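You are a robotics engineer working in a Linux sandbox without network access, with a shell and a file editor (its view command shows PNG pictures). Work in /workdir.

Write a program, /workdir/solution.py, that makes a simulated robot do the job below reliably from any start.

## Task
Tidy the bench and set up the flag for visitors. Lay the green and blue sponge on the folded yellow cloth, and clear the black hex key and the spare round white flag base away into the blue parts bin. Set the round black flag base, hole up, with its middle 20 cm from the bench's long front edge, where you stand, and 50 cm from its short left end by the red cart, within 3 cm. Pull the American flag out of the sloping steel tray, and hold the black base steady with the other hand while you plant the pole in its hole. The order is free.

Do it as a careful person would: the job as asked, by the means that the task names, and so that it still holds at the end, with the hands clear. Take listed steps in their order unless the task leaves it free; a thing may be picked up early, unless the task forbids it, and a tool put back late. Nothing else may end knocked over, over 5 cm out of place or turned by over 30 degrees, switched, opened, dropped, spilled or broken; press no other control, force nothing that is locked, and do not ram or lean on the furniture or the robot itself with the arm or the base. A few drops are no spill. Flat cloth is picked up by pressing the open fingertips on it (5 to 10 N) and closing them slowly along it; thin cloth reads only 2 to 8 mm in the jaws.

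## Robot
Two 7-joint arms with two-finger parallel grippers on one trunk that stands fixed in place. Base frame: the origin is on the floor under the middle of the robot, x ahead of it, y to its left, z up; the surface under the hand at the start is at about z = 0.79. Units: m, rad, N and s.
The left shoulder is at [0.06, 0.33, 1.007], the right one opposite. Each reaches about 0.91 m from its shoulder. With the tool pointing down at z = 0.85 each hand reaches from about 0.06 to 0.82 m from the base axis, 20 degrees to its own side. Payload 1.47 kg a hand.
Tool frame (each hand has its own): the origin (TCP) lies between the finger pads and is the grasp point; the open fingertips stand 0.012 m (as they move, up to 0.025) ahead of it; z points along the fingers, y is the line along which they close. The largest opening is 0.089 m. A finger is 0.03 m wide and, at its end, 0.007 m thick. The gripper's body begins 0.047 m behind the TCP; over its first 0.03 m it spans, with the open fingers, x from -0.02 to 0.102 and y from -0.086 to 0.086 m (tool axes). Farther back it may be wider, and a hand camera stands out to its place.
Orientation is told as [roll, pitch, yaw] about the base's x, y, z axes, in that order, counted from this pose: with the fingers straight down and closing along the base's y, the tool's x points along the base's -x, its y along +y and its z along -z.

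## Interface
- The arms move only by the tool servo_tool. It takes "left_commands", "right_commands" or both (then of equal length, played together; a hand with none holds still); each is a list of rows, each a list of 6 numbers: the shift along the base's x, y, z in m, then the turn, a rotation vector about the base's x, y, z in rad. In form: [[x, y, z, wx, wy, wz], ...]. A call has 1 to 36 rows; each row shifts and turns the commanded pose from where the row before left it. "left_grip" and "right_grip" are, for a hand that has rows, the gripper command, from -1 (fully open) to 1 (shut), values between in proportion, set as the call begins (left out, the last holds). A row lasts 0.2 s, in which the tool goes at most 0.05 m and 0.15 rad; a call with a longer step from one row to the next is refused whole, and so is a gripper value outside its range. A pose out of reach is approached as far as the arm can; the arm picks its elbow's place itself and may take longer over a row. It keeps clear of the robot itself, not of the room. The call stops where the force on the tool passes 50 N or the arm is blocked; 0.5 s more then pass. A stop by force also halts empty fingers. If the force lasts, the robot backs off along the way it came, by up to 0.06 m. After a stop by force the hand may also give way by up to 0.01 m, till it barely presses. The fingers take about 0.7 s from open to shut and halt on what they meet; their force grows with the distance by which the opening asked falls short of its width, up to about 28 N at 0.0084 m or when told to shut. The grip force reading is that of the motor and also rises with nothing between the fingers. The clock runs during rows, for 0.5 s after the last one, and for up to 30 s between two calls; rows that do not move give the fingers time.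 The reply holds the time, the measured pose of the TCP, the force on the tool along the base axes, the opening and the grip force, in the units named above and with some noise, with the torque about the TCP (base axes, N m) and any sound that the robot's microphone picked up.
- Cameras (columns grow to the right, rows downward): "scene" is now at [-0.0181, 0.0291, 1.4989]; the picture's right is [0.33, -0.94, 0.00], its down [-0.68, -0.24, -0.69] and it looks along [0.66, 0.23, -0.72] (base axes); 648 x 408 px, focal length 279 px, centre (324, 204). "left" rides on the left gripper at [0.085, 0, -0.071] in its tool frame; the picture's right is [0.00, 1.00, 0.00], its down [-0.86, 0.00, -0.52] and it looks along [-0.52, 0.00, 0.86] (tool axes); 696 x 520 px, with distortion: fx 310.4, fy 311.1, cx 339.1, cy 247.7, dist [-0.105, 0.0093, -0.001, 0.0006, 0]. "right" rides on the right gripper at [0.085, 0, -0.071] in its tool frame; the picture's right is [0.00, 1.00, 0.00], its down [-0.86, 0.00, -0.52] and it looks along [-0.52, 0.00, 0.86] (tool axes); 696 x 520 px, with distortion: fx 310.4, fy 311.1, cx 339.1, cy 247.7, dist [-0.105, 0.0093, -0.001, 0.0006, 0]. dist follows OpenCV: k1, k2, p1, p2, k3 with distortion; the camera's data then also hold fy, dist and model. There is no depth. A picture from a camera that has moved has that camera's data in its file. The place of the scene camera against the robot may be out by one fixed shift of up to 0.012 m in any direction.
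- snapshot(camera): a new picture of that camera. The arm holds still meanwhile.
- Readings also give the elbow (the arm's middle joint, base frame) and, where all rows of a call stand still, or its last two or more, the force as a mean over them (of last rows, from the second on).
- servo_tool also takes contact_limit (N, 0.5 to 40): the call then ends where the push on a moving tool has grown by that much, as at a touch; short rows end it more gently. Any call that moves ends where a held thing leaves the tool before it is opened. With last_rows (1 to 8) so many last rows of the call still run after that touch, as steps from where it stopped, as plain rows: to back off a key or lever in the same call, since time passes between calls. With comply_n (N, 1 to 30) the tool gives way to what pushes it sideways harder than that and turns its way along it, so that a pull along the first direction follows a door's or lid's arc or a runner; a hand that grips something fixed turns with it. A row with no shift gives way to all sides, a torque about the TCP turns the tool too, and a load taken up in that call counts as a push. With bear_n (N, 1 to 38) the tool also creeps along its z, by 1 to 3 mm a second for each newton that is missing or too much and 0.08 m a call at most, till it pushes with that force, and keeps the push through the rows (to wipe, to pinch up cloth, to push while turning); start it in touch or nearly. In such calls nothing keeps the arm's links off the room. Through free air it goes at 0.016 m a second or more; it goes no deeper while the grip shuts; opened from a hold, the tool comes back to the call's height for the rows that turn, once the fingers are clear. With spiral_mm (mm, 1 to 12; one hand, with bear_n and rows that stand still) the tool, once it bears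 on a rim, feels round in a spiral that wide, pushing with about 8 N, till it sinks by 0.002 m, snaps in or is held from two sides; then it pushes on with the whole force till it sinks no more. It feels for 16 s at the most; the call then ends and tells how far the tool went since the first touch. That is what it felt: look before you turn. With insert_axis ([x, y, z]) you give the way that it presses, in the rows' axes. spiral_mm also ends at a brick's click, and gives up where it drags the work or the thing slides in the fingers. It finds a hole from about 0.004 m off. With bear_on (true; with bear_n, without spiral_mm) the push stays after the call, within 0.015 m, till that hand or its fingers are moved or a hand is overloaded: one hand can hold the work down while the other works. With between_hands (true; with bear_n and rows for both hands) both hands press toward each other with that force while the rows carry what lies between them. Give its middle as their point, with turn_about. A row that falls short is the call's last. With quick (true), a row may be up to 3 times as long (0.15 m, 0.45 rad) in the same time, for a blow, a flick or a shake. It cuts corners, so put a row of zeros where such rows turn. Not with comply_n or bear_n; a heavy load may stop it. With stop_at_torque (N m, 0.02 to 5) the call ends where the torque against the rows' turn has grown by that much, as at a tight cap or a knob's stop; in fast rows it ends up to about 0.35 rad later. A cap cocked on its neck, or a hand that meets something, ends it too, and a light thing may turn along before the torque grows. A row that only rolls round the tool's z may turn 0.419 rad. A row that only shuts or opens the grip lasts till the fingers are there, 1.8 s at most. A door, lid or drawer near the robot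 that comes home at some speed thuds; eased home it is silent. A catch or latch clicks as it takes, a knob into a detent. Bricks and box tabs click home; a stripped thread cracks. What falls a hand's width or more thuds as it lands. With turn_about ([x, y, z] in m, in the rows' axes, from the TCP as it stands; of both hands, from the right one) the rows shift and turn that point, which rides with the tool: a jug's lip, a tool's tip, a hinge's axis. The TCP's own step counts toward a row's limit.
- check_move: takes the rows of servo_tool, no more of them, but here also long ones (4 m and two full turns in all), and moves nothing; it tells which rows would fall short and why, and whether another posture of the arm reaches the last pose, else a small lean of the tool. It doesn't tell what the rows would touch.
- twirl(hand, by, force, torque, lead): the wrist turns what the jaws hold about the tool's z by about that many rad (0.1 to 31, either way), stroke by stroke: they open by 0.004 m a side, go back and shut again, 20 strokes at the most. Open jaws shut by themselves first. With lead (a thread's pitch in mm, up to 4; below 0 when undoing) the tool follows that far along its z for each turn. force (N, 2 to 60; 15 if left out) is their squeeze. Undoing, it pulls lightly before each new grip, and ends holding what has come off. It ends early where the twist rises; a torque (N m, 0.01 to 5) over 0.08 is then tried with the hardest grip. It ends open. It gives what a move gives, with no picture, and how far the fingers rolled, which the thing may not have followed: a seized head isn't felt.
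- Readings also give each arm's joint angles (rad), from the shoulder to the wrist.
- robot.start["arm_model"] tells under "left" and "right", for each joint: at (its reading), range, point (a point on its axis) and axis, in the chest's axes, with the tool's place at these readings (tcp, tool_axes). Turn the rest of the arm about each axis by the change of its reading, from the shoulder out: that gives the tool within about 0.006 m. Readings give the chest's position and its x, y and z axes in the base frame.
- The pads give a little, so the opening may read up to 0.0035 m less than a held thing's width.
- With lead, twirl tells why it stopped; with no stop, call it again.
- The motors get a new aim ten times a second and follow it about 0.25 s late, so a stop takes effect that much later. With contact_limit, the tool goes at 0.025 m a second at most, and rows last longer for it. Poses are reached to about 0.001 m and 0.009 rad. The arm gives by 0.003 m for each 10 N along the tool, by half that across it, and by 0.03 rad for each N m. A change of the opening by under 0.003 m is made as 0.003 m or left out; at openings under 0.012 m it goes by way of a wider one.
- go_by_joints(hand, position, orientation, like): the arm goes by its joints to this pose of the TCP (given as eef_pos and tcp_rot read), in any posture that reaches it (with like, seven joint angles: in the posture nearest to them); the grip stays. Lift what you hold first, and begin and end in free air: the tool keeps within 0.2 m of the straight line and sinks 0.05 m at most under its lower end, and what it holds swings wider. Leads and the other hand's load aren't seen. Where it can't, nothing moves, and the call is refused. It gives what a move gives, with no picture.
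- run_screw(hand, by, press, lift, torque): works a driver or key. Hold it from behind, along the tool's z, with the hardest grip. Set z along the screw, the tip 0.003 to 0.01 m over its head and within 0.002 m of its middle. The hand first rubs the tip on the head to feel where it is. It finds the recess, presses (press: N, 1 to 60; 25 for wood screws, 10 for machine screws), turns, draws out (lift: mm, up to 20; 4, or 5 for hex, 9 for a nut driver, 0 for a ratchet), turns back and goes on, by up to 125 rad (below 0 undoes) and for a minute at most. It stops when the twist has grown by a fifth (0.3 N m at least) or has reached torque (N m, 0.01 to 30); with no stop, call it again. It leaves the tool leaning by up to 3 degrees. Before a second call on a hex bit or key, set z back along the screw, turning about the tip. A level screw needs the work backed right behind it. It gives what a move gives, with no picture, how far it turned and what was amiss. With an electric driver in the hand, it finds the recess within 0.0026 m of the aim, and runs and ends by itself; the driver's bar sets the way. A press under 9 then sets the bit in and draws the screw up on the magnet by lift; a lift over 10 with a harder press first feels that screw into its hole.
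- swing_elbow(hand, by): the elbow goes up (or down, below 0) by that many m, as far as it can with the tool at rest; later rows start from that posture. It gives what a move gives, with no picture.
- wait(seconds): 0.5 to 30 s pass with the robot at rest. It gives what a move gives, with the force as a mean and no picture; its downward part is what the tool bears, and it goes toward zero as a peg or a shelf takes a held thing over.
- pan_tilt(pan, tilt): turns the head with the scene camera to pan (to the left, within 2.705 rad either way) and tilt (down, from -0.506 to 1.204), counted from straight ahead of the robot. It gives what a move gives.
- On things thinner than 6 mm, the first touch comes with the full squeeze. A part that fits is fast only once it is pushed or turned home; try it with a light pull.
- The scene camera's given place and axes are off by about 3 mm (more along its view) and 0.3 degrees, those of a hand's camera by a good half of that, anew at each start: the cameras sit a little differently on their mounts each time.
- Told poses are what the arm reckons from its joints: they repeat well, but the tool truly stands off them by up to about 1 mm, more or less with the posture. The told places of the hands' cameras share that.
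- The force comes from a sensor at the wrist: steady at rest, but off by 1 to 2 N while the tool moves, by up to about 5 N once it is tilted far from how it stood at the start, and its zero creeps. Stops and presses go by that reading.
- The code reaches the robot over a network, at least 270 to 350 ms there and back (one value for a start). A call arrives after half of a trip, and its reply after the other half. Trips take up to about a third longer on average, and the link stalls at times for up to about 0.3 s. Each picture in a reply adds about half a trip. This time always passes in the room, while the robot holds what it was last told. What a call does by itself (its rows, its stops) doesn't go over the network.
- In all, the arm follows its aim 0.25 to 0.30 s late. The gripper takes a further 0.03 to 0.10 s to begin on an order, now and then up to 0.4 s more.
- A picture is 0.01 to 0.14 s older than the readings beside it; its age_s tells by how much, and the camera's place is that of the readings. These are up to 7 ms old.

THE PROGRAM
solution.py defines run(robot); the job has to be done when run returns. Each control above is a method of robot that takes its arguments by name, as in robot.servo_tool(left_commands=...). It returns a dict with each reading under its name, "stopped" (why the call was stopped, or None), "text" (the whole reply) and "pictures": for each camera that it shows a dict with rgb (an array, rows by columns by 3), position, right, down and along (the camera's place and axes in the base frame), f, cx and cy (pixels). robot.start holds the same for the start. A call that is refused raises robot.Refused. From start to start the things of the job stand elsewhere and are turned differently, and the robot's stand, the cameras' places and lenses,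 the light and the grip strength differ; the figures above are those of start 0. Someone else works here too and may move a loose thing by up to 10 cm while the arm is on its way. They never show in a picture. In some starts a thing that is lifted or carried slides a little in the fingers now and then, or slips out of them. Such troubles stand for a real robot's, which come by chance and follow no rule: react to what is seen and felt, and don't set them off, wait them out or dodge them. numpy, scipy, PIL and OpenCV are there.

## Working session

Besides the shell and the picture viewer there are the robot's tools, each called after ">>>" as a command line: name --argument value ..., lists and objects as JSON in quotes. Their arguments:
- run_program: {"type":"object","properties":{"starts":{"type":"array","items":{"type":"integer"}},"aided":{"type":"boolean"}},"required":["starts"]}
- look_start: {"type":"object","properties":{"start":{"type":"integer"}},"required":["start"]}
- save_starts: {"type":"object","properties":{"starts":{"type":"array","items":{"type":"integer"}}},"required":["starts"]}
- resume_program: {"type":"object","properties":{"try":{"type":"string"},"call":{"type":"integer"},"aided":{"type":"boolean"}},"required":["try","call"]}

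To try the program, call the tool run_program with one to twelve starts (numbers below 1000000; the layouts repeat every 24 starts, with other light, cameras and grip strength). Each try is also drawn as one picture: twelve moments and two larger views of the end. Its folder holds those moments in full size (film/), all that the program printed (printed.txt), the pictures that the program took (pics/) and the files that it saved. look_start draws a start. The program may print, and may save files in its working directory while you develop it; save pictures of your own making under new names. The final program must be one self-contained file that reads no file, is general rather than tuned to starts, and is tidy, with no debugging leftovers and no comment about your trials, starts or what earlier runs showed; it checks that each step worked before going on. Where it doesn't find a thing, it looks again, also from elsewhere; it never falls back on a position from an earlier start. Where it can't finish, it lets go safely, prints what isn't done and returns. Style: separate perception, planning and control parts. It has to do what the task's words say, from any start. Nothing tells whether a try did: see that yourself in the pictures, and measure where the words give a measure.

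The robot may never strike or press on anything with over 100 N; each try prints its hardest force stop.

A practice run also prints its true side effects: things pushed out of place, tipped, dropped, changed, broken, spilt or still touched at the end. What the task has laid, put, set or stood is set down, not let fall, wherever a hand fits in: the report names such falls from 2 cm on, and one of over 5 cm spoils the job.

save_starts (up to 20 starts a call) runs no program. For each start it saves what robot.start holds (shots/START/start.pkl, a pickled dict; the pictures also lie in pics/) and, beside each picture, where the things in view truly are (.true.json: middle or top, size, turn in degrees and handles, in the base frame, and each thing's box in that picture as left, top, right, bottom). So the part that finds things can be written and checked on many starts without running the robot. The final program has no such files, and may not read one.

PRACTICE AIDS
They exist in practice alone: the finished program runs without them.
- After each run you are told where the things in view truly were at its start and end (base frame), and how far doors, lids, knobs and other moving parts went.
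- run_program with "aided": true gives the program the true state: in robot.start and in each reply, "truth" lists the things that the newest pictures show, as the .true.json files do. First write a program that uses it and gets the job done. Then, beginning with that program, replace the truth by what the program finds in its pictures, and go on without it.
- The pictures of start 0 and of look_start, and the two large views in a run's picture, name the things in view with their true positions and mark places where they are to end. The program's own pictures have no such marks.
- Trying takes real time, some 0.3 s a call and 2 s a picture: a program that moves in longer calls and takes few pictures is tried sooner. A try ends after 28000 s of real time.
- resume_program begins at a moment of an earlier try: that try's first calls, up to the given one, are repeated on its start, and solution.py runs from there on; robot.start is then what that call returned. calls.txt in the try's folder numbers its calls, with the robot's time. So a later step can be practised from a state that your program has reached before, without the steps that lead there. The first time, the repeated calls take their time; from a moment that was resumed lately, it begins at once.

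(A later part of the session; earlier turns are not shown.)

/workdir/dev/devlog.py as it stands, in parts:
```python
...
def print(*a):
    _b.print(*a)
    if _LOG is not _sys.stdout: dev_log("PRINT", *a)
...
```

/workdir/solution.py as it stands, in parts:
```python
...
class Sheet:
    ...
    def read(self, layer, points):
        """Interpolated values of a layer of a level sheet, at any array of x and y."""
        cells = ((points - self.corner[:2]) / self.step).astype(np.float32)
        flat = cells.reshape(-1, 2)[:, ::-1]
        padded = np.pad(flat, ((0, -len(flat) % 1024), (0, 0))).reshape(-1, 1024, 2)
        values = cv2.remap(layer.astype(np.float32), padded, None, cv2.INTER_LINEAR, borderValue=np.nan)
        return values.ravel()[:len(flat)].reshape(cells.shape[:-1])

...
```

```bash
cd /workdir; python3 - <<'E'
from PIL import Image
import glob
fs=sorted(glob.glob('runs/086_start57721/pics/*.png'))[-2:]
print(fs)
W=Image.new('RGB',(696*2,520))
for i,f in enumerate(fs): W.paste(Image.open(f),(i*696,0))
W.save('/tmp/m.png')
E
cmp solution.py runs/086_start57721/solution.py && echo same; grep -n -i "start\b\|trial\|earlier\|practice\|layout\|run " solution.py | grep -i '"""\|#' ; grep -n "print(" solution.py; sed -n '/^# Control/,/^# The job/p' solution.py
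```

```text
['runs/086_start57721/pics/228_left.png', 'runs/086_start57721/pics/231_right.png']
same
62:    """Rotation vector that takes the axes `start` to the axes `end`."""
354:    """A picture laid onto a plane, whose two axes run along the rows and the columns."""
576:        """The best place near `start`; its quality is the agreement, given with the share in sight."""
1271:    """Postures from start to goal between which the joints may run straight; None if there are none.
1357:    """Points and axes that take a load from the start to over a setting, round or over what stands between,
2323:                print(f"With {WORDS[name]}: {mishap}.")
2702:            print(f"With the flag: {skew}.")
2720:                print(f"With the flag: {mishap}.")
2757:                print(f"In clearing the hands: {trouble}.")
2786:        print(f"Stopped: {trouble}.")
2788:        print(f"Not done: {TASKS[name]} ({why}).")
2790:        print("The bench is tidy and the flag stands.")
# Control
# ======================================================================================

class Mishap(Exception):
    """A step did not end as it should."""


class Refusal(Mishap):
    """The robot would not make a move."""


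class NoWay(Mishap):
    """No free way was found for an arm."""


class Slip(Mishap):
    """A hand lost what it held, or is about to."""


class Skew(Mishap):
    """The pole doesn't sit in the hand as it should."""


class DeadEnd(Exception):
    """A task can't be done, however often it is tried."""


class Body:
    """The robot's controls, with its latest readings and what each hand holds."""

    def __init__(self, robot):
        self.robot, self.readings = robot, robot.start
        self.arms = {side: Arm(robot.start, side) for side in SIDES}
        self.holds = dict.fromkeys(SIDES)
        self.asked = dict.fromkeys(SIDES, 0.0)

    def call(self, control, **arguments):
        """Runs one of the robot's controls, and checks that what was held is still held."""
        try:
            reply = getattr(self.robot, control)(**arguments)
        except self.robot.Refused as refusal:
            raise Refusal(f"a move was refused ({refusal})") from refusal
        if "left_eef_pos" in reply:
            self.readings = reply
        for side in SIDES:
            if self.holds[side] and not self.grips(side):
                self.tighten(side)
        return reply

    def tighten(self, side):
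        """Shuts the fingers further on a load that seems lost, since it may only have slid."""
        hold, self.holds[side] = self.holds[side], None
        self.grip(side, self.asked[side] - 0.01)
        if not self.grips(side):
            self.grip(side, 0.03)
            raise Slip(f"the {side} hand lost what it held")
        self.holds[side] = hold

    def reading(self, side, name):
        return np.array(self.readings[f"{side}_{name}"], float)

    def joints(self, side):
        return self.reading(side, "joint angles")

    def width(self, side):
        return float(self.reading(side, "width"))

    def grips(self, side):
        return self.width(side) > 0.0015 and self.reading(side, "grip_force") > 1.5

    def pose(self, side):
        axes = Rotation.from_euler("xyz", self.reading(side, "tcp_rot")).as_matrix() @ TOOL_DOWN
        return self.reading(side, "eef_pos"), axes

    def hand(self, side):
        hold = self.holds[side]
        return Hand(self.width(side), hold.spheres()) if hold else Hand(self.width(side))

    def spheres(self, side):
        return whole_arm(self.arms[side], self.hand(side), self.joints(side), *self.pose(side))

    def own_hand(self, camera):
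        """Spheres of the hand on which a camera rides."""
        opening = self.width(camera)
        return carry(np.vstack([finger_spheres(opening), palm_spheres(opening)[:-2]]), *self.pose(camera))

    def in_the_way(self, camera):
        """Spheres of the robot that may hide things from a camera."""
        spheres = [self.own_hand(side) if side == camera else self.spheres(side) for side in SIDES]
        return np.vstack(spheres) + (0, 0, 0, 0.003)

    def picture(self, camera):
        return self.call("snapshot", camera=camera)["pictures"][camera]

    def trace(self, side, points, axes, step, limit=None):
        """Moves the tool straight from pose to pose; with a limit, only till it touches. True if it got through."""
        poses, rows = [self.pose(side), *zip(points, axes)], []
        for (start, start_axes), (end, end_axes) in zip(poses, poses[1:]):
            shift, spin = end - start, turn_between(start_axes, end_axes)
            count = int(np.ceil(max(np.linalg.norm(shift) / step, np.linalg.norm(spin) / 0.07, 1)))
            rows += [(np.r_[shift, spin] / count).tolist()] * count
        guard = {} if limit is None else {"contact_limit": limit}
        return not any(self.call("servo_tool", **{f"{side}_commands": rows[i:i + 36]}, **guard)["stopped"]
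                       for i in range(0, len(rows), 36))

    def check_seat(self, side):
        """A base that slides down between the fingers reads narrower, by the taper of its boss."""
        hold, width = self.holds[side], self.width(side)
        lost = min(hold.width, 2 * BOSS_RADIUS) - width
        if lost > 0.002:
            self.holds[side] = replace(hold, point=hold.point + UP * lost / BOSS_TAPER, width=width)
            raise Slip(f"it slides out of the {side} hand")

    def carry_along(self, side, points, axes):
        """Takes a load through these poses, a short stretch at a time. True if it got to the last."""
        for i in range(0, len(points), 5):
            through = self.trace(side, points[i:i + 5], axes[i:i + 5], 0.011)
            self.check_seat(side)
            if not through:
                return False
        return np.linalg.norm(self.pose(side)[0] - points[-1]) < 0.008

    def glide(self, side, point, axes=None, step=0.03, limit=None):
        return self.trace(side, [point], [self.pose(side)[1] if axes is None else axes], step, limit)

    def shift(self, side, by, **how):
        return self.glide(side, self.pose(side)[0] + by, **how)

    def grip(self, side, opening):
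        """Drives the fingers toward an opening."""
        self.asked[side] = opening
        command = float(np.clip(1 - 2 * opening / FULL_OPENING, -1, 1))
        self.call("servo_tool", **{f"{side}_commands": [[0.0] * 6] * 4, f"{side}_grip": command})

    def let_go(self, side, opening):
        self.holds[side] = None
        self.grip(side, opening)

    def hop(self, side, joints):
        """Goes to a posture by the joints; where that is refused, in halves and at last by the tool.
        False if the arm reaches the pose in another posture."""
        (point,), (axes,) = self.arms[side].pose(joints)
        angles = Rotation.from_matrix(axes @ TOOL_DOWN).as_euler("xyz")
        try:
            arrived = not self.call("go_by_joints", hand=side, position=point.tolist(),
                                    orientation=angles.tolist(), like=joints.tolist())["stopped"]
        except Refusal:
            if np.abs(joints - self.joints(side)).max() > 0.3:
                return self.hop(side, (joints + self.joints(side)) / 2) and self.hop(side, joints)
            arrived = self.glide(side, point, axes, step=0.015)
        if not arrived:
            raise Mishap(f"the {side} arm was stopped on its way")
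        return np.abs(self.joints(side) - joints).max() < 0.5

    def follow(self, side, path):
        """Goes through the postures of a path. False as soon as the arm strays from them."""
        return all(self.hop(side, joints) for joints in split_path(self.arms[side], path))


# ======================================================================================
# The job
```

View /tmp/m.png

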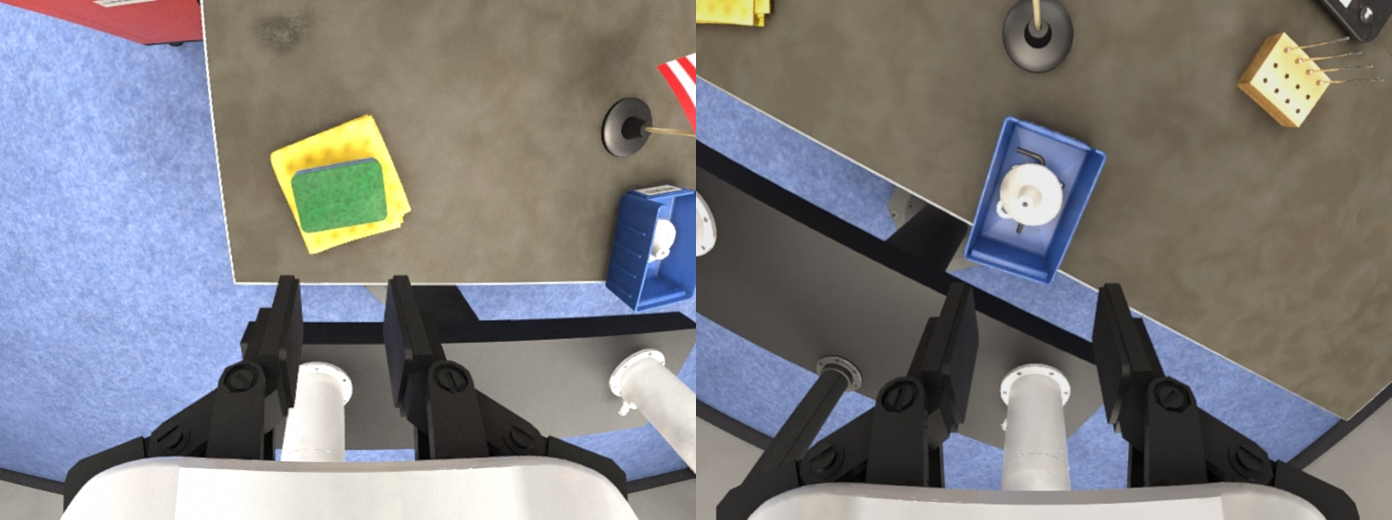

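```bash
cd /workdir; python3 - <<'E'
import glob,collections,re
ds=sorted(d for r in ('082','083','084','085','086') for d in glob.glob(f'runs/{r}_start*'))
print(len(ds))
ev=collections.Counter(); tries=collections.defaultdict(set)
for d in ds:
    t=open(d+'/printed.txt').read()
    assert open(d+'/solution.py').read()==open('solution.py').read()
    assert 'The bench is tidy' in t and 'Not done' not in t
    for l in t.splitlines():
        m=re.match(r'With (.*?): (.*)',l)
        if m:
            k='lost' if 'lost' in m[2] else 'slides' if 'slides' in m[2] else m[2]
            ev[m[1],k]+=1; tries[k].add(d); tries['any'].add(d)
            if k=='lost': tries['lost '+m[1]].add(d)
            if k not in('lost','slides'): tries['pole trouble'].add(d)
for k,v in sorted(ev.items()): print(k,v)
print('drops',sum(v for k,v in ev.items() if k[1]=='lost'))
for k,v in tries.items(): print(k,len(v))
E
```

```text
60
('the black base', 'lost') 15
('the black base', 'slides') 2
('the flag', 'lost') 5
('the flag', 'the pole could not be picked up.') 1
('the flag', 'the pole did not go into the hole.') 1
('the flag', 'the pole does not sit in the hand as it should.') 8
('the flag', 'the pole has shifted in the hand.') 1
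('the hex key', 'lost') 15
('the sponge', 'lost') 1
('the white base', 'lost') 7
('the white base', 'slides') 2
drops 43
slides 4
any 27
lost 26
lost the white base 7
lost the hex key 10
lost the black base 12
lost the flag 3
the pole has shifted in the hand. 1
pole trouble 9
the pole does not sit in the hand as it should. 7
the pole could not be picked up. 1
the pole did not go into the hole. 1
lost the sponge 1
```

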